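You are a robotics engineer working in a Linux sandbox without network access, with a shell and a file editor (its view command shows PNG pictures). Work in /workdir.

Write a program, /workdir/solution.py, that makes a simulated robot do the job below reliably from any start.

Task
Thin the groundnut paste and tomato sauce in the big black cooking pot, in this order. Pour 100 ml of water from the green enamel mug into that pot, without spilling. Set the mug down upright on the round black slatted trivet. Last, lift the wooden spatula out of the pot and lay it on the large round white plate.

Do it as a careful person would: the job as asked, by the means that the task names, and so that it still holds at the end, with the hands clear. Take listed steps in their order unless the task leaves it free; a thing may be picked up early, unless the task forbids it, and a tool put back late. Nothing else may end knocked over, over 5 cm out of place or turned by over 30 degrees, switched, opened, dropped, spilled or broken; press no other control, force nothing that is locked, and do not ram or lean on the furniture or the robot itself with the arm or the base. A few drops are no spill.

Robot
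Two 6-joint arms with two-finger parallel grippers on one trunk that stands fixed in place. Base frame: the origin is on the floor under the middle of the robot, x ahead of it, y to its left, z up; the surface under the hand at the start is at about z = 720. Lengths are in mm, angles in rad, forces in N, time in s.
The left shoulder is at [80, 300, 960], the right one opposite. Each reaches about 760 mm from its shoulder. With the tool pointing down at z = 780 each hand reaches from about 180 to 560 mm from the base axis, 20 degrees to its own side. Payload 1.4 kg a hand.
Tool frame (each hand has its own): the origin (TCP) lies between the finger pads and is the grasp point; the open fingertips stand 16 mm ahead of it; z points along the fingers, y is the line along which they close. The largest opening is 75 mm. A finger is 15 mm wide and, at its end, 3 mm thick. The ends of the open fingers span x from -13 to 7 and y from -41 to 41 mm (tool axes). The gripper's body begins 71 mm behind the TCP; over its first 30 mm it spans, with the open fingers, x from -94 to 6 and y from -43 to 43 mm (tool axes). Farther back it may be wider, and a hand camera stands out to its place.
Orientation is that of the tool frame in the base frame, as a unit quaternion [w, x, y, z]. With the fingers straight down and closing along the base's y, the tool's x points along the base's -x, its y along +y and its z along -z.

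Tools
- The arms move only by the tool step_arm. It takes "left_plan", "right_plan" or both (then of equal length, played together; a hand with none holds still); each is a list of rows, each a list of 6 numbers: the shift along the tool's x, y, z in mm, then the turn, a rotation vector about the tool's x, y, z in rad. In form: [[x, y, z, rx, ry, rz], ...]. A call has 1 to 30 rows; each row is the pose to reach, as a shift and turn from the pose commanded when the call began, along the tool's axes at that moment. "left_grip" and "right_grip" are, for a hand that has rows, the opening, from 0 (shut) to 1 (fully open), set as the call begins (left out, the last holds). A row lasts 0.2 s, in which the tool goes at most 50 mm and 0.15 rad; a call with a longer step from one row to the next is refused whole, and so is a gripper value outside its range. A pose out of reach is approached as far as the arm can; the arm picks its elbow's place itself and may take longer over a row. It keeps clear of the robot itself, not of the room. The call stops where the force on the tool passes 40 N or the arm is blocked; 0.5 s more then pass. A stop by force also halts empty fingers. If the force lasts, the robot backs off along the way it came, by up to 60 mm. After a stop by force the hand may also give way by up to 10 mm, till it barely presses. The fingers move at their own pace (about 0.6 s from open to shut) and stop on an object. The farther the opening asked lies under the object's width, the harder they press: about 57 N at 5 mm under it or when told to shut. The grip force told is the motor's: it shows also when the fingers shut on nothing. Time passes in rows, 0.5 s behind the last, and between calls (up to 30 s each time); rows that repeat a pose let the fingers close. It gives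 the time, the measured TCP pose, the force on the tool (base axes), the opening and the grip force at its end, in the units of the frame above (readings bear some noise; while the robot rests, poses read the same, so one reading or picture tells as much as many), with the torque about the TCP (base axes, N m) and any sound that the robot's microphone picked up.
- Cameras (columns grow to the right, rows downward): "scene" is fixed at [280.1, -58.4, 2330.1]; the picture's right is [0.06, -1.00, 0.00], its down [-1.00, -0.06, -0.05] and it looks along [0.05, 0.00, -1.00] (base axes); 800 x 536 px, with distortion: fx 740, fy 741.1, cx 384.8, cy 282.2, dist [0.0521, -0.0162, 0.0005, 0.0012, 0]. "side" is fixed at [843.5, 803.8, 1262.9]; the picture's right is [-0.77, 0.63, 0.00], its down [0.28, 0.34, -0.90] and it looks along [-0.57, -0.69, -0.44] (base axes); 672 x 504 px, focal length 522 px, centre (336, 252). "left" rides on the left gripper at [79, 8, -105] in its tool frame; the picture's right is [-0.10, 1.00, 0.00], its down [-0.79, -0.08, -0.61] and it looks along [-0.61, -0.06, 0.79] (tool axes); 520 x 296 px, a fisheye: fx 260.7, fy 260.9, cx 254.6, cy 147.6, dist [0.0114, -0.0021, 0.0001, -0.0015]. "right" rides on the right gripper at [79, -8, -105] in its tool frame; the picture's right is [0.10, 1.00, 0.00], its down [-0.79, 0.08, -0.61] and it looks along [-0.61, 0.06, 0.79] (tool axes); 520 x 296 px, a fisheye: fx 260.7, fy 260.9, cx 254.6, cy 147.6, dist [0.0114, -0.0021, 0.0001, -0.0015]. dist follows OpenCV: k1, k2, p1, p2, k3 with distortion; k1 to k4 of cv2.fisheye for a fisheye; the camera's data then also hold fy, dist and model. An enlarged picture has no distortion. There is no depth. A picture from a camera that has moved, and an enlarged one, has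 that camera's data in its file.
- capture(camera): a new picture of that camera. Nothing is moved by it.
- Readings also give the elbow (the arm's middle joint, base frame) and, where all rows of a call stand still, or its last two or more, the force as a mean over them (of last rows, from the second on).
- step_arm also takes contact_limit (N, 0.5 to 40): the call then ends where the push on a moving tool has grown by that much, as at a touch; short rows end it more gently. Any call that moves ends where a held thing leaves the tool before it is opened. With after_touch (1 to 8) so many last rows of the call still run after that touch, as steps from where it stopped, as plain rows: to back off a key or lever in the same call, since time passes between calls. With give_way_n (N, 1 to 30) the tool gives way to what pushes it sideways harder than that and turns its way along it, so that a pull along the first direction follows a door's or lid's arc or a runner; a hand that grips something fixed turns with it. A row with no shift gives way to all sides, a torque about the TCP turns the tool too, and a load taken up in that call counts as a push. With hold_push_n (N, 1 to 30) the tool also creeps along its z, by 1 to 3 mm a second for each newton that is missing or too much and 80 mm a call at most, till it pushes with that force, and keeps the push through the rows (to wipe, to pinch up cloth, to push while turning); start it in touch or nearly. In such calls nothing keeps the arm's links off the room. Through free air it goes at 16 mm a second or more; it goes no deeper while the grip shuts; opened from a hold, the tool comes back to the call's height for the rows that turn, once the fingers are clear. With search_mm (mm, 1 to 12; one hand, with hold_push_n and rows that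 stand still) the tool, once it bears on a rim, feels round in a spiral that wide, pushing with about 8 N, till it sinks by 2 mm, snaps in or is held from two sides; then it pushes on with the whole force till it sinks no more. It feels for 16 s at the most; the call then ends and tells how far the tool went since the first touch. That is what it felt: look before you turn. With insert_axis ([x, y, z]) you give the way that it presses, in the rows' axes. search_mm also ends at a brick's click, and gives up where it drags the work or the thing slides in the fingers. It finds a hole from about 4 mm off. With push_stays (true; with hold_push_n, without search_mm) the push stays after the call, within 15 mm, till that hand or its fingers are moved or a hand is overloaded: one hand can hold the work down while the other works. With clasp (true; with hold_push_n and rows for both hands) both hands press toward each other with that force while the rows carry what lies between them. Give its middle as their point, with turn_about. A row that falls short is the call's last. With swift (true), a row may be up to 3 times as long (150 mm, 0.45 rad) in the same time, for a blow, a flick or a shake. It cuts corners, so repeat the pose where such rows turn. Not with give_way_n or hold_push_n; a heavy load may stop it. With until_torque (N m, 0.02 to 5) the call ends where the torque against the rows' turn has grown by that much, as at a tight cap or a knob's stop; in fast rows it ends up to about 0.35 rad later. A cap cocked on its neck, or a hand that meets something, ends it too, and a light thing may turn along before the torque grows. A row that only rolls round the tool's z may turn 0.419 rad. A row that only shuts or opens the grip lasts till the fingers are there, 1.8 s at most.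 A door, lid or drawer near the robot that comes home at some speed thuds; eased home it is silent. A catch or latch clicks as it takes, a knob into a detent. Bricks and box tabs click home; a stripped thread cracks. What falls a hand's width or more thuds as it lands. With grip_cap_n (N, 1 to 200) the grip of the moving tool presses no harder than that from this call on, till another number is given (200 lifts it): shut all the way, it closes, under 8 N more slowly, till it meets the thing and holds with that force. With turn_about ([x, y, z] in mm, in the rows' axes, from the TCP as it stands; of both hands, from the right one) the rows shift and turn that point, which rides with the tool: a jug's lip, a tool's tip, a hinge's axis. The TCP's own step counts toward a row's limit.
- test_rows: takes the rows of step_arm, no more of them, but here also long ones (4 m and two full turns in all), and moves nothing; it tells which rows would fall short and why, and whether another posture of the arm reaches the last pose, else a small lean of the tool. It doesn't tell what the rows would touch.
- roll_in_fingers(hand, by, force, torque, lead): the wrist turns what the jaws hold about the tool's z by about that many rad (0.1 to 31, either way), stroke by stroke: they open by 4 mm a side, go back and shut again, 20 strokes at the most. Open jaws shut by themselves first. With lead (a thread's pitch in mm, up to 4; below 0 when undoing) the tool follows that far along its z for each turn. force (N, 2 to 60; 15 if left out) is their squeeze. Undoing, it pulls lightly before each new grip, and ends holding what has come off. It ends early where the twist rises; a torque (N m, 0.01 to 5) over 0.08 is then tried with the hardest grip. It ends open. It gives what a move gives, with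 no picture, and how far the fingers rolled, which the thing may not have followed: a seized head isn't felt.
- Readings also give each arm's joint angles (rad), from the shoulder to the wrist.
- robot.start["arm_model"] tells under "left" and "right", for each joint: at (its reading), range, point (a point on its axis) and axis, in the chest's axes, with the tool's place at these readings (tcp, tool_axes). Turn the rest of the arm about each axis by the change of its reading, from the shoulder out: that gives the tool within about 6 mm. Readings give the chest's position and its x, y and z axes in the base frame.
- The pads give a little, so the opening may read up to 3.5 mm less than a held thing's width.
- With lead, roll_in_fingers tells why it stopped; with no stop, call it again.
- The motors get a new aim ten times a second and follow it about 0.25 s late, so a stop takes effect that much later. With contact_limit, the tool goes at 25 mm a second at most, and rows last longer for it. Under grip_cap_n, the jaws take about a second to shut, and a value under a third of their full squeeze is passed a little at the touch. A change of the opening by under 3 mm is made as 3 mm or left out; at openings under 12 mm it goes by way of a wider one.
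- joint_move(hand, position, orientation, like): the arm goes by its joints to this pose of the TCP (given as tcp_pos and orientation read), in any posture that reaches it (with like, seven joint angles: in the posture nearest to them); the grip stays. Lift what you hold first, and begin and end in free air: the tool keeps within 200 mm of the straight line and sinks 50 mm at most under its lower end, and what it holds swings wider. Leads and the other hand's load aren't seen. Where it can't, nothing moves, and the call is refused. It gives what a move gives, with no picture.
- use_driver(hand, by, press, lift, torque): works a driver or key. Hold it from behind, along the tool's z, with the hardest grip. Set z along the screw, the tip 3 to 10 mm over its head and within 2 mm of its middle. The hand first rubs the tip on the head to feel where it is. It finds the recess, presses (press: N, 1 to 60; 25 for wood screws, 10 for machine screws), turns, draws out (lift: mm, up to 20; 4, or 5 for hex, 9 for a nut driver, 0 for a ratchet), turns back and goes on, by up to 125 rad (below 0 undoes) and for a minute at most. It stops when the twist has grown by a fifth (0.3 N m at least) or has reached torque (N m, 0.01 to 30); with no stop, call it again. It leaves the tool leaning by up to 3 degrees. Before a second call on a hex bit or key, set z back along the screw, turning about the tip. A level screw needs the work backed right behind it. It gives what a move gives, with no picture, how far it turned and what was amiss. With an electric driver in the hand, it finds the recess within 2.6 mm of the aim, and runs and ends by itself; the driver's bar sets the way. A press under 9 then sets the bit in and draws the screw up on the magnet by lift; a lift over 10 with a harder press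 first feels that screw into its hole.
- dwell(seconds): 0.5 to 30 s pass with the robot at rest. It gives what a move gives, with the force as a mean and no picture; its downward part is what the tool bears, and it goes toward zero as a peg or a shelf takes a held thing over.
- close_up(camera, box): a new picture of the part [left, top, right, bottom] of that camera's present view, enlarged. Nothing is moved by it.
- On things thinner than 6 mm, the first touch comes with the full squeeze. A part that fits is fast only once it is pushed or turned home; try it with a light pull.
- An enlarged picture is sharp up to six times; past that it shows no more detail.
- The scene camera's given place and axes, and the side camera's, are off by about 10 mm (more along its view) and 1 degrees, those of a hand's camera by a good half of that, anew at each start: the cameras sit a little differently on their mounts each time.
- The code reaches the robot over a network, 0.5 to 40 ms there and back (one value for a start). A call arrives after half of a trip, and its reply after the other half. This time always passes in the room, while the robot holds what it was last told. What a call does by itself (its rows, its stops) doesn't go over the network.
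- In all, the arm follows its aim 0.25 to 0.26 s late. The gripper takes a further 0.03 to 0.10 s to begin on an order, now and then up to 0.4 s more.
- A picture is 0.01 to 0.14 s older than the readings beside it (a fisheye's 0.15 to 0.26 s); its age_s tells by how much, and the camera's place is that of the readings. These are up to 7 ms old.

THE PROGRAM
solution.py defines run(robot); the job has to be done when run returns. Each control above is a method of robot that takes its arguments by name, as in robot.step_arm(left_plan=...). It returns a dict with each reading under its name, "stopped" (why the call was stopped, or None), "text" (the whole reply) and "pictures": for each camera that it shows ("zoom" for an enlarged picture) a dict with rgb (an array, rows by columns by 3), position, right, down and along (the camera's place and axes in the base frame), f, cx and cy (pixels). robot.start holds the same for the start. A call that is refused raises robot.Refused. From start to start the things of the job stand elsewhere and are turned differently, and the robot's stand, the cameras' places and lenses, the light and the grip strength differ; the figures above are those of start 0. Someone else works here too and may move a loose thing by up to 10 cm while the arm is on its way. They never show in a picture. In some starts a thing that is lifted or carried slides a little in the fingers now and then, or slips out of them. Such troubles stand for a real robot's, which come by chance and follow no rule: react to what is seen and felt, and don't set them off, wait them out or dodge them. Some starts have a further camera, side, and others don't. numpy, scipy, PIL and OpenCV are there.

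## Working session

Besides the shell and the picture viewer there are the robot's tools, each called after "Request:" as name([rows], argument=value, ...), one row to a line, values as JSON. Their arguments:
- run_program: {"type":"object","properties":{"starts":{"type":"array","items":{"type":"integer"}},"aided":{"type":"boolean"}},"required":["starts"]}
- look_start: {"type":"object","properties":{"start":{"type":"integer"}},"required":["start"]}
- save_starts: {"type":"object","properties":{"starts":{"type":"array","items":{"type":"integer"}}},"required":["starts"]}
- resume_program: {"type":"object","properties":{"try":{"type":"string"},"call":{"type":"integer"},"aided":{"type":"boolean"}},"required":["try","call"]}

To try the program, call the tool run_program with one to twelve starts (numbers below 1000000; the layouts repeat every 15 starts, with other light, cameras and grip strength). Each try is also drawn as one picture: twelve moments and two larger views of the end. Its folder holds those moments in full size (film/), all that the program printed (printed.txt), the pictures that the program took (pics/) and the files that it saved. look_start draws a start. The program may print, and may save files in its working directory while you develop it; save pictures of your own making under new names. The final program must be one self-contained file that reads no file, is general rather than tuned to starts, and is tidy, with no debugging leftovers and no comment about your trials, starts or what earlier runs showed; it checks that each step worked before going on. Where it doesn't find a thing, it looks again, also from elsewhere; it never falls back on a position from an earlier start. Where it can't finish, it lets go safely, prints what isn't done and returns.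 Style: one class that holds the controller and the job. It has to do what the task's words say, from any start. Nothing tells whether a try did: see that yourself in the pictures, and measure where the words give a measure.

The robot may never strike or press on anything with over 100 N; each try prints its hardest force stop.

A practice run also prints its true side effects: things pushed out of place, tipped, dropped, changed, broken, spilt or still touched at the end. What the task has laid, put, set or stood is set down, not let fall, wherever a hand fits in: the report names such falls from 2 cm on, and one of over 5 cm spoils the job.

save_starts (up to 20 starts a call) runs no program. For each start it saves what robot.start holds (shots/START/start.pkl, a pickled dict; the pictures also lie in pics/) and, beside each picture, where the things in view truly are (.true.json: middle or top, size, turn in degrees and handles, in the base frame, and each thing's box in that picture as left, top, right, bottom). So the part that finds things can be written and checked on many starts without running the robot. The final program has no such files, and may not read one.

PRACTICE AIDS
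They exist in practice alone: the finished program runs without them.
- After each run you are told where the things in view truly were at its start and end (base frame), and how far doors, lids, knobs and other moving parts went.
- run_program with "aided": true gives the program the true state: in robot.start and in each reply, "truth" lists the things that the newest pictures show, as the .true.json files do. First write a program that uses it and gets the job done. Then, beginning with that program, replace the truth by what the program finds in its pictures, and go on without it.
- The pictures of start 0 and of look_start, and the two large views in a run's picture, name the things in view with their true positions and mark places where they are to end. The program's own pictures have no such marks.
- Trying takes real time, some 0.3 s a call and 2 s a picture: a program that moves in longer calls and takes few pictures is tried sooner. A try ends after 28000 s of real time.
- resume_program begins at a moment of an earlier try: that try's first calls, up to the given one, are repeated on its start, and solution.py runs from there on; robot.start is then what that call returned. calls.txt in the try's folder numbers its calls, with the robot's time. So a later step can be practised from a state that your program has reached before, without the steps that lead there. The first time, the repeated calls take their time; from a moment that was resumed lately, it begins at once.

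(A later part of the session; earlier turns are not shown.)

View /workdir/runs/002_start2/pics/001_zoom.png

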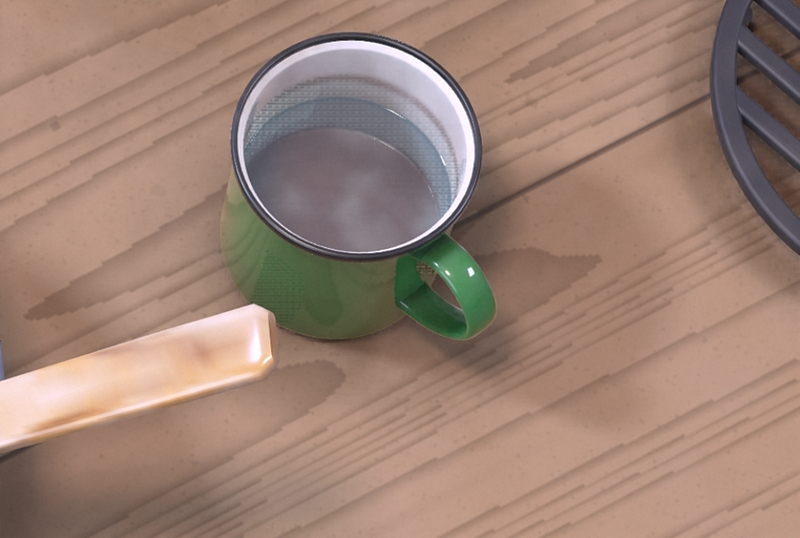

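View /workdir/runs/002_start2/pics/008_zoom.png

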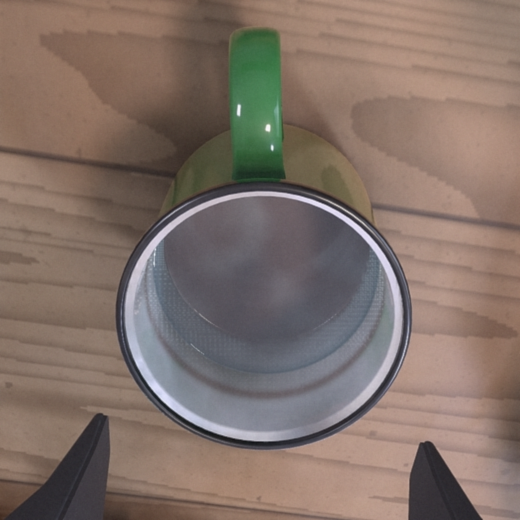

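View /workdir/runs/002_start2/pics/007_right.png

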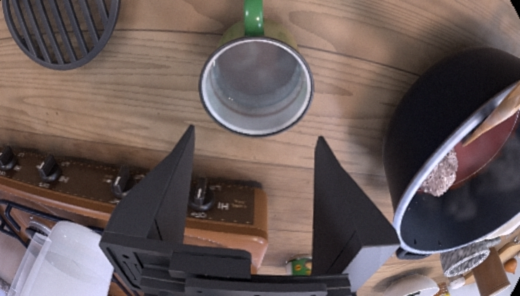

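View /workdir/runs/002_start2/film.png

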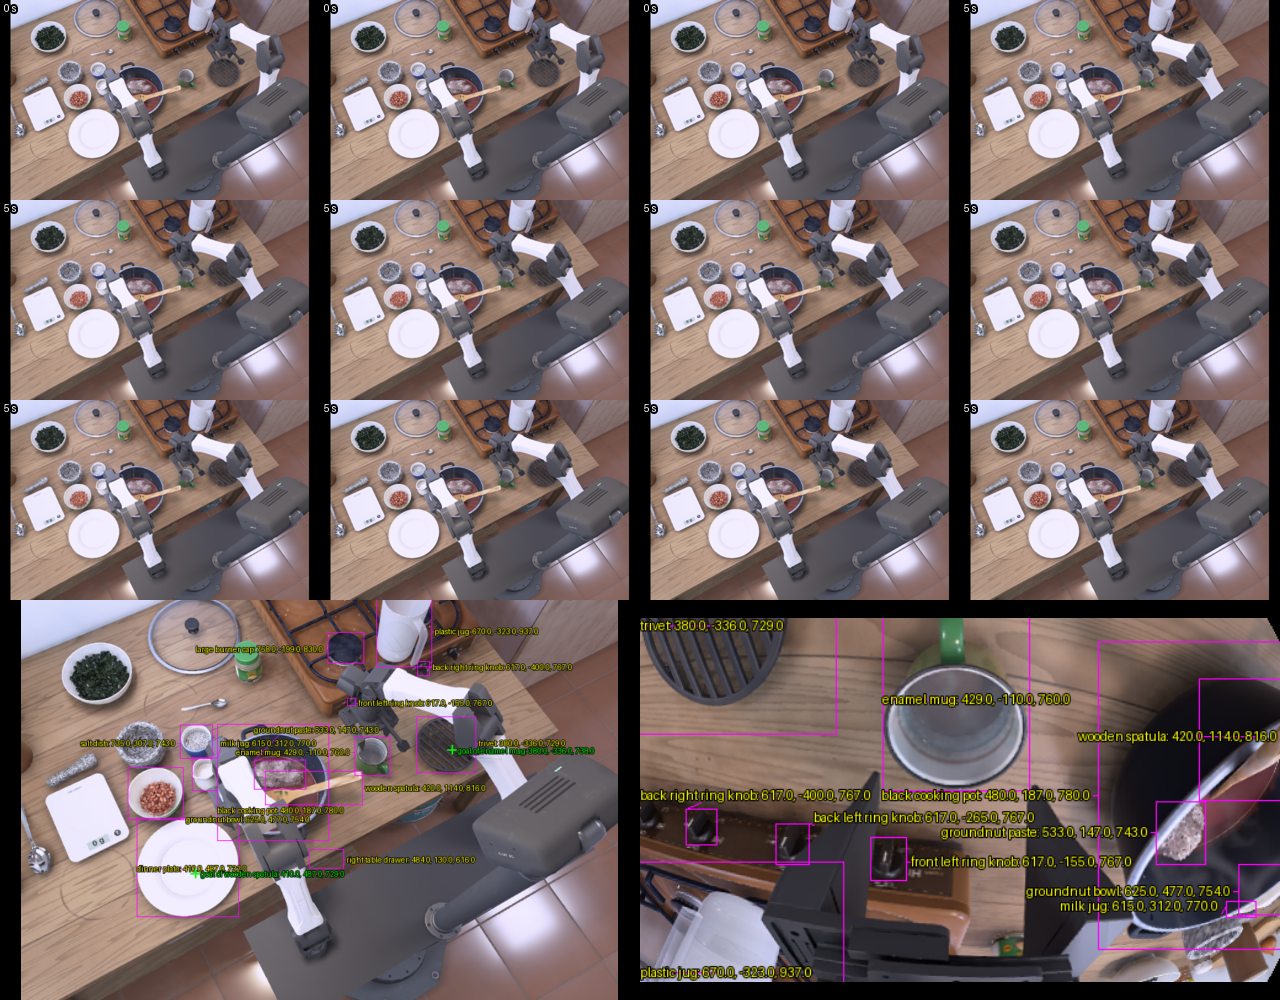

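```bash
cd /workdir; cat > dev/lib.py <<'E'
import numpy as np, cv2, pickle
from scipy.spatial.transform import Rotation as Rot
np.set_printoptions(precision=2,suppress=True,linewidth=170)
def unit(v):
    v=np.asarray(v,float); return v/np.linalg.norm(v)
def rot(axis,a): return Rot.from_rotvec(unit(axis)*a).as_matrix()
def pose(R,p):
    T=np.eye(4); T[:3,:3]=R; T[:3,3]=p; return T
DOWN=np.diag([-1.,1,-1])
def toolR(yaw,pitch):  # pitch forward from straight down
    return rot([0,0,1],yaw)@rot([0,1,0],-pitch)@DOWN
def proj(p,X):
    d=np.atleast_2d(X)-p['position']
    c=np.stack([d@p['right'],d@p['down'],d@p['along']],-1)
    fy=p.get('fy',p['f'])
    if p.get('model')=='fisheye':
        r=np.hypot(c[:,0],c[:,1])+1e-9; th=np.arctan2(r,c[:,2]); k=p['dist']
        td=th*(1+k[0]*th**2+k[1]*th**4+k[2]*th**6+k[3]*th**8)
        x,y=td*c[:,0]/r,td*c[:,1]/r
    else:
        x,y=c[:,0]/c[:,2],c[:,1]/c[:,2]
        if p.get('model')=='radial':
            k1,k2,p1,p2,k3=p['dist']; r2=x*x+y*y; g=1+k1*r2+k2*r2**2+k3*r2**3
            x,y=x*g+2*p1*x*y+p2*(r2+2*x*x),y*g+p1*(r2+2*y*y)+2*p2*x*y
    return np.stack([p['cx']+p['f']*x,p['cy']+fy*y],-1)
def ik(hand,T):
    """returns yaw,q2,q4,q5,q6(rel),q7 and margin (rad; negative: unreachable)"""
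    R,p=T[:3,:3],T[:3,3]
    base=np.array([60,300 if hand=='left' else -300,960.])
    W=p-166.2*R[:,2]-44.3*R[:,0]-base
    psi=np.arctan2(W[1],W[0]); f=np.array([np.cos(psi),np.sin(psi),0]); n=np.array([-f[1],f[0],0])
    z=R[:,2]; q6=np.arcsin(np.clip(z@n,-1,1))
    Th=np.arctan2(z@f,z[2])%(2*np.pi)
    d=np.sin(Th)*f+np.array([0,0,np.cos(Th)])
    a6=np.cross(n,d)
    q7=np.arctan2(np.cross(a6,R[:,0])@z,a6@R[:,0])
    P=W-74*d; r,h=P@f-20,P[2]; D=np.hypot(r,h)
    L1,L2=264.,252.2
    c=(D*D-L1*L1-L2*L2)/(2*L1*L2)
    e=np.arccos(np.clip(c,-1,1))
    q2=np.arctan2(r,h)-np.arctan2(L2*np.sin(e),L1+L2*np.cos(e))
    q4=e+0.2402; q5=Th-q2-q4
    m=min((L1+L2-D)/100,1.536-abs(q5),1.536-abs(q6),2.059-abs(q7),3.054-q4,2.059-q2,q2+1.536)
    return np.array([psi,q2,q4,q5,q6,q7]),m
class Bot:
    def __init__(s,robot):
        s.r=robot; s.last=robot.start; s.cmd={h:s.meas(h) for h in('left','right')}
    def meas(s,h):
        q=s.last[h+'_orientation']
        return pose(Rot.from_quat([q[1],q[2],q[3],q[0]]).as_matrix(),s.last[h+'_tcp_pos'])
    def path(s,h,Ts,step=30,ang=0.12,hold=0,grip=None,**kw):
        poses=[];A=s.cmd[h]
        for B in Ts:
            rv=Rot.from_matrix(A[:3,:3].T@B[:3,:3]).as_rotvec(); d=B[:3,3]-A[:3,3]
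            n=max(1,int(np.ceil(max(np.linalg.norm(d)/step,np.linalg.norm(rv)/ang))))
            poses+=[pose(A[:3,:3]@Rot.from_rotvec(rv*k/n).as_matrix(),A[:3,3]+d*k/n) for k in range(1,n+1)]
            A=B
        poses+=[A]*hold
        for i in range(0,len(poses),30):
            I=np.linalg.inv(s.cmd[h]); rows=[]
            for P in poses[i:i+30]:
                D=I@P; rows.append([float(x) for x in list(D[:3,3])+list(Rot.from_matrix(D[:3,:3]).as_rotvec())])
            a={h+'_plan':rows}
            if grip is not None: a[h+'_grip']=grip
            s.last=s.r.step_arm(**a,**kw); s.cmd[h]=poses[i:i+30][-1]
            if s.last['stopped']:
                print('STOP',s.last['stopped']); s.cmd[h]=s.meas(h); return False
        return True
    def go(s,h,T,fix=0,**kw):
        ok=s.path(h,[T],**kw)
        for _ in range(fix):
            M=s.meas(h); C=s.cmd[h]
            s.path(h,[pose(T[:3,:3]@M[:3,:3].T@C[:3,:3],C[:3,3]+T[:3,3]-M[:3,3])],hold=1)
        return ok
    def err(s,h,T):
        M=s.meas(h); return M[:3,3]-T[:3,3], np.degrees(Rot.from_matrix(M[:3,:3]@T[:3,:3].T).as_rotvec())
    def say(s,h,tag=''):
        L=s.last; print(tag,'t',L['t'],'pos',L[h+'_tcp_pos'],'err',*s.err(h,s.cmd[h]),'F',L[h+'_wrist_force'],'open',L[h+'_opening'],L[h+'_grip_force'],'q',L[h+'_joint angles'],{k:v for k,v in L.items() if 'sound' in k or 'hear' in k})
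    def cap(s,c):
        r=s.r.capture(camera=c); s.truth=r.get('truth'); return r['pictures'][c]
    def zoom(s,c,pic,pts,pad=5):
        uv=proj(pic,pts); H,W=pic['rgb'].shape[:2]
        lo=np.maximum(uv.min(0)-pad,0); hi=np.minimum(uv.max(0)+pad,[W,H])
        r=s.r.close_up(camera=c,box=[int(lo[0]),int(lo[1]),int(hi[0]),int(hi[1])]); s.truth=r.get('truth'); return r['pictures']['zoom']
    def thing(s,n):
        for t in s.truth or []:
            if t['name']==n and 'centre' in t: return t
def circle(c,r,n=(0,0,1),k=60):
    n=unit(n); a=unit(np.cross(n,[0.3,1,0.1])); b=np.cross(n,a); t=np.linspace(0,2*np.pi,k,endpoint=False)
    return np.asarray(c)+r*(np.outer(np.cos(t),a)+np.outer(np.sin(t),b))
E
cat > dev/t_ik.py <<'E'
from lib import *
for p,q in [([447.1,-109,864.5],[0.003,-0.006,1,0.001]),([445.6,-110.3,926.8],[-0.001,-0.005,1,-0.001])]:
    print(ik('right',pose(Rot.from_quat([q[1],q[2],q[3],q[0]]).as_matrix(),p)))
# pour feasibility: grasp pitch alpha, side s (pinch at right: mug centre to the left), lip azimuth beta
def grasp_in_mug(alpha,s,depth=8):
    return pose(toolR(0,alpha),[0,-s*39,-depth])   # mug frame: origin rim centre
for pot in [(480,204),(530,38),(430,16)]:
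  for al in (15,25,35,45):
    for beta in (60,90,120,150,180):
        G=grasp_in_mug(np.radians(al),1)
        e=np.array([np.cos(np.radians(beta)),np.sin(np.radians(beta)),0]); ax=np.cross([0,0,1],e)
        best=(-9,)
        for yaw in range(-30,130,10):
            Y=rot([0,0,1],np.radians(yaw)); ew=Y@e
            lip=np.array([pot[0]+20,pot[1]-55,900.]); 
            ms=[]
            for th in (30,45,60,80):
                R=Y@rot(ax,np.radians(th)); M=pose(R,lip-R@(e*41))
                ms.append(ik('right',M@G)[1])
            if min(ms)>best[0]: best=(min(ms),yaw,np.array(ms))
        print(pot,al,beta,best)
E
cd dev; python3 t_ik.py
```

```text
(array([ 0.42,  0.86,  1.06,  1.21, -0.  ,  0.41]), np.float64(0.3213237947417136))
(array([ 0.42,  0.87,  0.8 ,  1.48, -0.  ,  0.41]), np.float64(0.060246553013921345))
(480, 204) 15 60 (np.float64(-0.9312134085518289), 120, array([-0.93, -0.48, -0.04,  0.3 ]))
(480, 204) 15 90 (np.float64(-0.6998359419438646), 110, array([-0.7 , -0.11,  0.45,  0.59]))
(480, 204) 15 120 (np.float64(-0.49240835982952375), 70, array([-0.49,  0.04,  0.55,  0.78]))
(480, 204) 15 150 (np.float64(-0.26652010567330764), 40, array([-0.27,  0.27,  0.75,  0.58]))
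(480, 204) 15 180 (np.float64(-0.07889270603089699), 20, array([-0.08,  0.48,  0.97,  0.43]))
(480, 204) 25 60 (np.float64(-0.8287274830203853), 110, array([-0.83, -0.45, -0.08,  0.38]))
(480, 204) 25 90 (np.float64(-0.45063558495861344), 80, array([-0.45, -0.07,  0.31,  0.7 ]))
(480, 204) 25 120 (np.float64(-0.11357650829616091), 60, array([-0.11,  0.34,  0.75,  0.6 ]))
(480, 204) 25 150 (np.float64(0.14223408187953454), 40, array([0.14, 0.63, 0.94, 0.28]))
(480, 204) 25 180 (np.float64(0.17476539888622938), 50, array([0.17, 0.69, 0.8 , 0.19]))
(480, 204) 35 60 (np.float64(-0.5612052552379043), 80, array([-0.56, -0.5 , -0.43, -0.3 ]))
(480, 204) 35 90 (np.float64(-0.10249450185772048), 60, array([-0.1 ,  0.09,  0.29,  0.54]))
(480, 204) 35 120 (np.float64(0.2691426997183947), 50, array([0.27, 0.62, 0.93, 0.43]))
(480, 204) 35 150 (np.float64(0.07153813360451755), 80, array([0.17, 0.65, 0.68, 0.07]))
(480, 204) 35 180 (np.float64(0.033117529229165665), 80, array([0.07, 0.45, 0.63, 0.03]))
(480, 204) 45 60 (np.float64(-0.2613606240329523), 80, array([-0.26, -0.2 , -0.13, -0.01]))
(480, 204) 45 90 (np.float64(0.2705711844321229), 50, array([0.27, 0.36, 0.46, 0.59]))
(480, 204) 45 120 (np.float64(0.27790890410447955), 30, array([0.58, 0.77, 0.72, 0.28]))
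(480, 204) 45 150 (np.float64(-0.08041772149850601), -10, array([ 0.25,  0.23,  0.13, -0.08]))
(480, 204) 45 180 (np.float64(-0.04299544275963285), 90, array([ 0.11,  0.35,  0.31, -0.04]))
(530, 38) 15 60 (np.float64(-0.259364537385286), 120, array([-0.26,  0.29,  0.36,  0.18]))
(530, 38) 15 90 (np.float64(-0.10570424322736016), 100, array([-0.11,  0.5 ,  0.7 ,  0.57]))
(530, 38) 15 120 (np.float64(0.10039164947719598), 60, array([0.1 , 0.67, 1.2 , 0.6 ]))
(530, 38) 15 150 (np.float64(0.3283066974710107), 30, array([0.33, 0.89, 1.1 , 0.4 ]))
(530, 38) 15 180 (np.float64(0.3090860055921558), 40, array([0.33, 0.92, 0.99, 0.31]))
(530, 38) 25 60 (np.float64(-0.2379673701269064), 90, array([-0.24,  0.09,  0.42,  0.5 ]))
(530, 38) 25 90 (np.float64(0.1387544134218399), 60, array([0.14, 0.48, 0.83, 0.71]))
(530, 38) 25 120 (np.float64(0.4535441645981223), 30, array([0.45, 0.81, 0.76, 0.48]))
(530, 38) 25 150 (np.float64(0.13243281266298546), 80, array([0.26, 0.81, 0.8 , 0.13]))
(530, 38) 25 180 (np.float64(0.039616682155011684), 60, array([0.44, 0.89, 0.77, 0.04]))
(530, 38) 35 60 (np.float64(0.03207934951273501), 60, array([0.03, 0.04, 0.06, 0.11]))
(530, 38) 35 90 (np.float64(0.4898919730319079), 50, array([0.49, 0.73, 0.92, 0.71]))
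(530, 38) 35 120 (np.float64(0.2564888999459116), 20, array([0.82, 0.85, 0.69, 0.26]))
(530, 38) 35 150 (np.float64(-0.13912148689994108), 60, array([ 0.84,  0.99,  0.49, -0.14]))
(530, 38) 35 180 (np.float64(-0.23478354768847098), 60, array([ 0.76,  0.83,  0.39, -0.23]))
(530, 38) 45 60 (np.float64(0.3528866751603937), 60, array([0.35, 0.36, 0.38, 0.44]))
(530, 38) 45 90 (np.float64(0.7100734211788016), 40, array([0.87, 1.01, 0.91, 0.71]))
(530, 38) 45 120 (np.float64(0.06779640964972677), 20, array([1.1 , 0.93, 0.64, 0.07]))
(530, 38) 45 150 (np.float64(-0.35696516926811217), 50, array([ 1.1 ,  0.63,  0.17, -0.36]))
(530, 38) 45 180 (np.float64(-0.22257767004323536), 90, array([ 0.28,  0.24, -0.06, -0.22]))
(430, 16) 15 60 (np.float64(0.46961650644551556), 100, array([0.51, 0.83, 0.74, 0.47]))
(430, 16) 15 90 (np.float64(0.6959589843131566), 80, array([0.75, 1.1 , 0.98, 0.7 ]))
(430, 16) 15 120 (np.float64(0.5293883511510542), 40, array([0.94, 0.95, 0.74, 0.53]))
(430, 16) 15 150 (np.float64(0.2516222026699746), 100, array([0.7 , 0.77, 0.6 , 0.25]))
(430, 16) 15 180 (np.float64(0.1404118720758496), 70, array([0.89, 0.85, 0.69, 0.14]))
(430, 16) 25 60 (np.float64(0.6065477044410654), 90, array([0.65, 0.92, 0.84, 0.61]))
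(430, 16) 25 90 (np.float64(0.7128452801547351), 70, array([1.03, 1.17, 1.  , 0.71]))
(430, 16) 25 120 (np.float64(0.2478793960156458), 30, array([1.11, 0.87, 0.66, 0.25]))
(430, 16) 25 150 (np.float64(-0.14108169099992907), 70, array([ 1.14,  1.02,  0.63, -0.14]))
(430, 16) 25 180 (np.float64(-0.270066010018553), 60, array([ 1.04,  0.92,  0.53, -0.27]))
(430, 16) 35 60 (np.float64(0.6735944856265612), 80, array([0.88, 1.01, 0.93, 0.67]))
(430, 16) 35 90 (np.float64(0.6783540252818936), 60, array([1.3 , 1.16, 1.  , 0.68]))
(430, 16) 35 120 (np.float64(-0.008956963093242898), 40, array([ 1.11,  0.92,  0.68, -0.01]))
(430, 16) 35 150 (np.float64(-0.445457694164771), 60, array([ 1.09,  0.78,  0.26, -0.45]))
(430, 16) 35 180 (np.float64(-0.5784775131310917), 50, array([ 1.04,  0.64,  0.09, -0.58]))
(430, 16) 45 60 (np.float64(0.7239029518410003), 70, array([1.11, 1.11, 1.01, 0.72]))
(430, 16) 45 90 (np.float64(0.6270441828633524), 50, array([1.12, 1.02, 0.92, 0.63]))
(430, 16) 45 120 (np.float64(-0.21121763657476422), 40, array([ 0.93,  0.77,  0.39, -0.21]))
(430, 16) 45 150 (np.float64(-0.6931076706300403), 50, array([ 0.89,  0.41, -0.09, -0.69]))
(430, 16) 45 180 (np.float64(-0.801224733312246), 60, array([ 0.88,  0.3 , -0.26, -0.8 ]))
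```

```bash
cd /workdir; cat > dev/exp2.py <<'E'
def run(robot):
    b=Bot(robot); b.truth=robot.start['truth']
    mug=np.array(b.thing('enamel mug')['centre']); pot=np.array(b.thing('black cooking pot')['centre'])
    rim=mug+[0,0,40]
    sc=robot.start['pictures']['scene']; sd=robot.start['pictures'].get('side')
    yaw=np.arctan2(mug[1]+300,mug[0]-60); al=np.radians(35)
    Y=rot([0,0,1],yaw); M=pose(Y,rim); G=pose(toolR(0,al),[0,-39,-6])
    # look from above
    b.go('right',pose(toolR(yaw,np.radians(5)),rim+Y@[45,0,70]),hold=2); b.say('right','look')
    p=b.cap('right'); b.zoom('right',p,circle(rim,55))
    T=M@G
    up=T.copy(); up[:3,3]+=[0,0,50]
    b.go('right',up,grip=0.55,fix=1); b.say('right','pre')
    p=b.cap('right')
    b.go('right',T,step=10,fix=1); b.say('right','at')
    p=b.cap('right'); b.zoom('right',p,circle(rim,55))
    b.zoom('scene',sc,circle(rim,110))
    b.path('right',[],hold=6,grip=0); b.say('right','shut')
    p=b.cap('right'); print(b.thing('enamel mug'))
    up=b.cmd['right'].copy(); up[:3,3]+=[0,0,60]
    b.go('right',up,step=10,hold=2); b.say('right','lift')
    p=b.cap('right'); print(b.thing('enamel mug')); b.zoom('right',p,circle(rim+[0,0,60],55))
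    b.zoom('scene',sc,circle(rim+[0,0,60],110))
    be=np.radians(105); e=np.array([np.cos(be),np.sin(be),0]); ax=np.cross([0,0,1],e)
    Y2=rot([0,0,1],np.radians(45))
    lip=np.array([pot[0]+20,pot[1]-55,900.])
    def at(th,lip):
        R=Y2@rot(ax,np.radians(th)); return pose(R,lip-R@(e*41))@G
    b.go('right',pose(T[:3,:3],T[:3,3]+[0,0,150]),step=15)
    b.go('right',at(30,lip+[0,0,40]),step=15,ang=0.06,hold=2); b.say('right','over')
    print(ik('right',b.meas('right')))
    b.go('left',pose(toolR(np.radians(-30),np.radians(20)),[pot[0]+10,pot[1]+200,1000]),hold=2); b.say('left','obs')
    for th in (40,50,55,60,65):
        b.go('right',at(th,lip+[0,0,max(0,55-th)]),step=10,ang=0.03,hold=1); b.say('right','tilt%d'%th)
        c=(b.meas('right')@np.linalg.inv(G))[:3,3]
        b.zoom('scene',sc,circle(c,90)); print(b.thing('enamel mug'))
        p=b.cap('right'); 
        if sd: b.zoom('side',sd,np.r_[circle(c,90),circle(c-[0,0,90],90),circle(c+[0,0,50],90)])
    p=b.cap('left')
    b.go('right',at(30,lip+[0,0,40]),step=15,ang=0.06,hold=2); b.say('right','back')
    b.path('right',[pose(T[:3,:3],T[:3,3]+[0,0,150]),pose(T[:3,:3],T[:3,3]+[0,0,20])],step=15,ang=0.06)
    b.go('right',T,step=4,hold=1); b.say('right','down')
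    b.path('right',[],hold=5,grip=0.55)
    b.path('right',[pose(T[:3,:3],T[:3,3]+[0,0,60]),pose(toolR(yaw,np.radians(5)),rim+Y@[45,0,70])],hold=2)
    p=b.cap('right'); b.zoom('right',p,circle(rim,55))
E
cat dev/lib.py dev/exp2.py > solution.py
```

```text
(no output)
```

Request:
run_program(starts=[2], aided=true)

```text
start 2: the program ran to its end; ended at 43 s after 48 calls; force stops 0; side effects: none; picture: runs/003_start2/film.png
truly, at the start (base frame, mm): enamel mug middle [429.0, -110.0, 760.0], turned -170.0 degrees; black cooking pot middle [480.0, 187.0, 780.0], turned 180.0 degrees; trivet top [380.0, -336.0, 738.0], turned 15.0 degrees; wooden spatula middle [420.0, 114.0, 816.0], turned 64.0 degrees; dinner plate middle [410.0, 487.0, 732.0], turned 180.0 degrees; trivet middle [380.0, -336.0, 729.0], turned 15.0 degrees; groundnut paste middle [533.0, 147.0, 743.0]; milk jug middle [615.0, 312.0, 770.0], turned -80.0 degrees; back left ring knob middle [617.0, -265.0, 767.0], turned to 0.0 degrees (shut 0.0, open 160.0); back right ring knob middle [617.0, -400.0, 767.0], turned to 0.0 degrees (shut 0.0, open 160.0); plastic jug middle [670.0, -323.0, 937.0], turned -4.0 degrees; front left ring knob middle [617.0, -155.0, 767.0], turned to 0.0 degrees (shut 0.0, open 160.0); groundnut bowl middle [625.0, 477.0, 754.0], turned 180.0 degrees; front right ring knob middle [617.0, -510.0, 767.0], turned to 0.0 degrees (shut 0.0, open 160.0); right table drawer middle [484.0, 130.0, 616.0], slid to -0.0 (shut 0.0, open 320.0); salt dish middle [735.0, 307.0, 743.0], turned 180.0 degrees
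truly, at the end (base frame, mm): enamel mug middle [433.0, -118.0, 760.0], turned -158.0 degrees; black cooking pot middle [480.0, 187.0, 780.0], turned 180.0 degrees; trivet top [380.0, -336.0, 738.0], turned 15.0 degrees; wooden spatula middle [420.0, 114.0, 816.0], turned 64.0 degrees; dinner plate middle [410.0, 487.0, 732.0], turned 180.0 degrees; front left ring knob middle [617.0, -155.0, 767.0], turned to 0.0 degrees (shut 0.0, open 160.0); back left ring knob middle [617.0, -265.0, 767.0], turned to 0.0 degrees (shut 0.0, open 160.0); milk jug middle [615.0, 312.0, 770.0], turned -80.0 degrees; groundnut paste middle [533.0, 147.0, 743.0]; groundnut bowl middle [625.0, 477.0, 754.0], turned 180.0 degrees; trivet middle [380.0, -336.0, 729.0], turned 15.0 degrees; large burner cap middle [758.0, -199.0, 830.0], turned -180.0 degrees; plastic jug middle [670.0, -323.0, 937.0], turned -4.0 degrees; right table drawer middle [484.0, 130.0, 616.0], slid to -0.0 (shut 0.0, open 320.0); kitchen scale tare button middle [589.0, 617.0, 739.0], slid to -0.0 (shut 0.0, open 2.0); back right ring knob middle [617.0, -400.0, 767.0], turned to 0.0 degrees (shut 0.0, open 160.0)
truly, parts that move: back left ring knob turns from 0 (shut) to 160 (open) degrees: 0 at the start, 0 to 0 on the way, 0 at the end; back right ring knob turns from 0 (shut) to 160 (open) degrees: 0 at the start, 0 to 0 on the way, 0 at the end; front left ring knob turns from 0 (shut) to 160 (open) degrees: 0 at the start, 0 to 0 on the way, 0 at the end; front right ring knob turns from 0 (shut) to 160 (open) degrees: 0 at the start, 0 to 0 on the way, 0 at the end; right table drawer slides from 0 (shut) to 320 (open) mm: -0 at the start, -0 to -0 on the way, -0 at the end; kitchen scale tare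 button slides from 0 (shut) to 2 (open) mm: -0 at the start, -0 to -0 on the way, -0 at the end
8.1 pos [551.3, 85.1, 960.8] err [ -5.25  -2.59 -13.34] [-0.88  2.96  0.31] F [2.7, 2.4, -0.1] open 5.5 57.7 q [0.78, 1.065, 0.0, 0.492, 0.822, 1.932, -0.323] {}
(array([ 0.78,  1.07,  0.48,  0.83, -0.36, -0.32]), np.float64(0.03738991414454517))
obs t 20.2 pos [490.3, 386.4, 1001.9] err [ 0.3 -0.6  1.9] [ 0.28 -0.09  0.29] F [-5.8, -1.4, -3.3] open 75.0 0.0 q [-0.22, 0.574, 0.0, 0.984, 1.318, 1.344, -0.71] {}
tilt40 t 22.1 pos [543.5, 89.1, 928.5] err [ -6.98  -2.1  -32.47] [-2.13  4.22  0.54] F [4.5, 5.8, -2.7] open 5.5 58.0 q [0.834, 0.949, 0.0, 0.909, 0.464, 2.079, -0.424] {}
{'name': 'enamel mug', 'centre': [534.0, 90.0, 875.0], 'size': [118.0, 86.0, 80.0], 'yaw': -133.0, 'tilt': 50, 'foot_top_z': [809.0, 942.0], 'handles': [[489.0, 54.0, 874.0]]}
tilt50 t 24.1 pos [537.3, 94.1, 928.9] err [ -5.43  -1.58 -32.51] [-2.14  4.15  0.73] F [2.2, 2.2, -3.7] open 5.5 58.4 q [0.883, 0.906, 0.0, 1.094, 0.215, 2.213, -0.555] {}
{'name': 'enamel mug', 'centre': [536.0, 89.0, 877.0], 'size': [118.0, 86.0, 80.0], 'yaw': -131.0, 'tilt': 60, 'foot_top_z': [810.0, 945.0], 'handles': [[491.0, 52.0, 872.0]]}
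tilt55 t 25.4 pos [534.5, 96.1, 930.7] err [ -3.79  -2.14 -30.3 ] [-2.15  3.59  0.82] F [5.3, 5.7, -2.5] open 5.3 58.4 q [0.904, 0.897, 0.0, 1.178, 0.068, 2.279, -0.642] {}
{'name': 'enamel mug', 'centre': [537.0, 88.0, 881.0], 'size': [118.0, 86.0, 80.0], 'yaw': -130.0, 'tilt': 65, 'foot_top_z': [814.0, 948.0], 'handles': [[493.0, 51.0, 873.0]]}
tilt60 t 26.8 pos [531.5, 100.2, 941.1] err [ -2.02  -0.79 -24.03] [-1.98  2.99  0.59] F [3.9, 4.5, -2.3] open 5.3 58.6 q [0.929, 0.89, 0.0, 1.225, -0.061, 2.346, -0.737] {}
{'name': 'enamel mug', 'centre': [538.0, 90.0, 893.0], 'size': [118.0, 86.0, 80.0], 'yaw': -129.0, 'tilt': 70, 'foot_top_z': [827.0, 959.0], 'handles': [[494.0, 53.0, 884.0]]}
tilt65 t 28.1 pos [528.3, 103.4, 948.9] err [ -0.16  -0.52 -19.86] [-1.45  2.37  0.71] F [2.6, 2.5, -1.4] open 5.3 58.0 q [0.948, 0.888, 0.0, 1.285, -0.218, 2.395, -0.845] {}
{'name': 'enamel mug', 'centre': [538.0, 90.0, 903.0], 'size': [118.0, 86.0, 80.0], 'yaw': -128.0, 'tilt': 75, 'foot_top_z': [838.0, 968.0], 'handles': [[496.0, 53.0, 891.0]]}
back t 31.3 pos [552.3, 86.0, 966.8] err [-4.25 -1.69 -7.34] [-1.21  1.18  0.23] F [-1.1, -0.6, -0.8] open 5.3 57.7 q [0.785, 1.04, 0.0, 0.531, 0.784, 1.953, -0.339] {}
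down t 38.9 pos [452.9, -141.1, 807.0] err [ 6.05  3.57 13.  ] [ 0.59 -1.47  0.14] F [-1.1, -0.8, 5.7] open 5.3 58.0 q [0.37, 0.44, 0.0, 2.126, -0.061, 1.51, -0.087] {}
```

```bash
cd /workdir; head -12 runs/003_start2/printed.txt; ls runs/003_start2/pics | grep png | tr '\n' ' '; cat > dev/mont.py <<'E'
import sys,cv2,numpy as np,glob
out,cols,w=sys.argv[1],int(sys.argv[2]),int(sys.argv[3]); fs=sys.argv[4:]
ims=[]
for f in fs:
    i=cv2.imread(f); s=w/i.shape[1]; i=cv2.resize(i,None,fx=s,fy=s,interpolation=cv2.INTER_AREA if s<1 else cv2.INTER_CUBIC)[:, :w]
    if i.shape[1]<w: i=np.pad(i,((0,0),(0,w-i.shape[1]),(0,0)))
    lab='/'.join(f.split('/')[-3::2]) if f.count('/')>=2 else f
    cv2.putText(i,lab,(3,14),0,0.45,(0,255,255),1); ims.append(i)
rows=[]
for k in range(0,len(ims),cols):
    r=ims[k:k+cols]; h=max(i.shape[0] for i in r)
    r=[np.pad(i,((0,h-i.shape[0]),(0,0),(0,0))) for i in r]+[np.zeros((h,w,3),np.uint8)]*(cols-len(r))
    rows.append(np.hstack(r))
cv2.imwrite(out,np.vstack(rows))
E
P=runs/003_start2/pics; python3 dev/mont.py view/a.png 3 520 $(ls $P/*.png | grep -v 000_ | head -12);  python3 dev/mont.py view/b.png 3 520 $(ls $P/*.png | grep -v 000_ | tail -n +13 | grep -v -E '^$' | tail -15)
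```

```text
look t 2.6 pos [468.9, -89.5, 873.3] err [-0.11 -0.1   3.3 ] [ 0.39 -0.21 -0.38] F [-5.8, -2.8, -1.1] open 75.0 0.0 q [0.475, 0.911, 0.0, 0.922, 1.215, 1.567, 0.003] {}
pre t 5.0 pos [445.7, -145.1, 842.4] err [-1.51  0.95 -4.6 ] [-0.34  0.84 -0.18] F [1.8, 0.3, -0.8] open 41.0 0.2 q [0.368, 0.339, 0.0, 2.08, 0.117, 1.511, -0.089] {}
at t 7.6 pos [447.5, -144.3, 793.6] err [1.19 0.85 3.6 ] [ 0.18 -0.41 -0.1 ] F [-0.8, -0.1, 2.5] open 41.0 0.0 q [0.367, 0.468, 0.0, 2.138, -0.077, 1.508, -0.089] {}
shut t 9.6 pos [449.9, -142.1, 795.3] err [3.59 3.05 5.3 ] [ 0.92 -0.83 -0.16] F [-2.0, -0.8, 3.0] open 6.7 58.5 q [0.365, 0.468, 0.0, 2.135, -0.086, 1.499, -0.084] {}
{'name': 'enamel mug', 'centre': [422.0, -108.0, 761.0], 'size': [118.0, 86.0, 80.0], 'yaw': -157.0, 'tilt': 2, 'foot_top_z': [720.0, 803.0], 'handles': [[369.0, -130.0, 772.0]]}
lift t 11.7 pos [432.5, -150.7, 832.6] err [-13.81  -5.55 -17.4 ] [-1.43  3.15 -0.08] F [-1.3, 0.4, -5.5] open 5.5 57.8 q [0.365, 0.347, 0.0, 2.087, 0.164, 1.51, -0.091] {}
{'name': 'enamel mug', 'centre': [405.0, -125.0, 791.0], 'size': [118.0, 86.0, 80.0], 'yaw': -156.0, 'tilt': 13, 'foot_top_z': [741.0, 841.0], 'handles': [[353.0, -147.0, 803.0]]}
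over t 18.1 pos [551.3, 85.1, 960.8] err [ -5.25  -2.59 -13.34] [-0.88  2.96  0.31] F [2.7, 2.4, -0.1] open 5.5 57.7 q [0.78, 1.065, 0.0, 0.492, 0.822, 1.932, -0.323] {}
(array([ 0.78,  1.07,  0.48,  0.83, -0.36, -0.32]), np.float64(0.03738991414454517))
obs t 20.2 pos [490.3, 386.4, 1001.9] err [ 0.3 -0.6  1.9] [ 0.28 -0.09  0.29] F [-5.8, -1.4, -3.3] open 75.0 0.0 q [-0.22, 0.574, 0.0, 0.984, 1.318, 1.344, -0.71] {}
tilt40 t 22.1 pos [543.5, 89.1, 928.5] err [ -6.98  -2.1  -32.47] [-2.13  4.22  0.54] F [4.5, 5.8, -2.7] open 5.5 58.0 q [0.834, 0.949, 0.0, 0.909, 0.464, 2.079, -0.424] {}
{'name': 'enamel mug', 'centre': [534.0, 90.0, 875.0], 'size': [118.0, 86.0, 80.0], 'yaw': -133.0, 'tilt': 50, 'foot_top_z': [809.0, 942.0], 'handles': [[489.0, 54.0, 874.0]]}
000_left.png 000_right.png 000_scene.png 000_side.png 002_right.png 003_zoom.png 006_right.png 010_right.png 011_zoom.png 012_zoom.png 014_right.png 016_right.png 017_zoom.png 018_zoom.png 025_zoom.png 026_right.png 027_zoom.png 029_zoom.png 030_right.png 031_zoom.png 034_zoom.png 035_right.png 036_zoom.png 038_zoom.png 039_right.png 040_zoom.png 042_zoom.png 043_right.png 044_zoom.png 045_left.png 054_right.png 055_zoom.png 
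```

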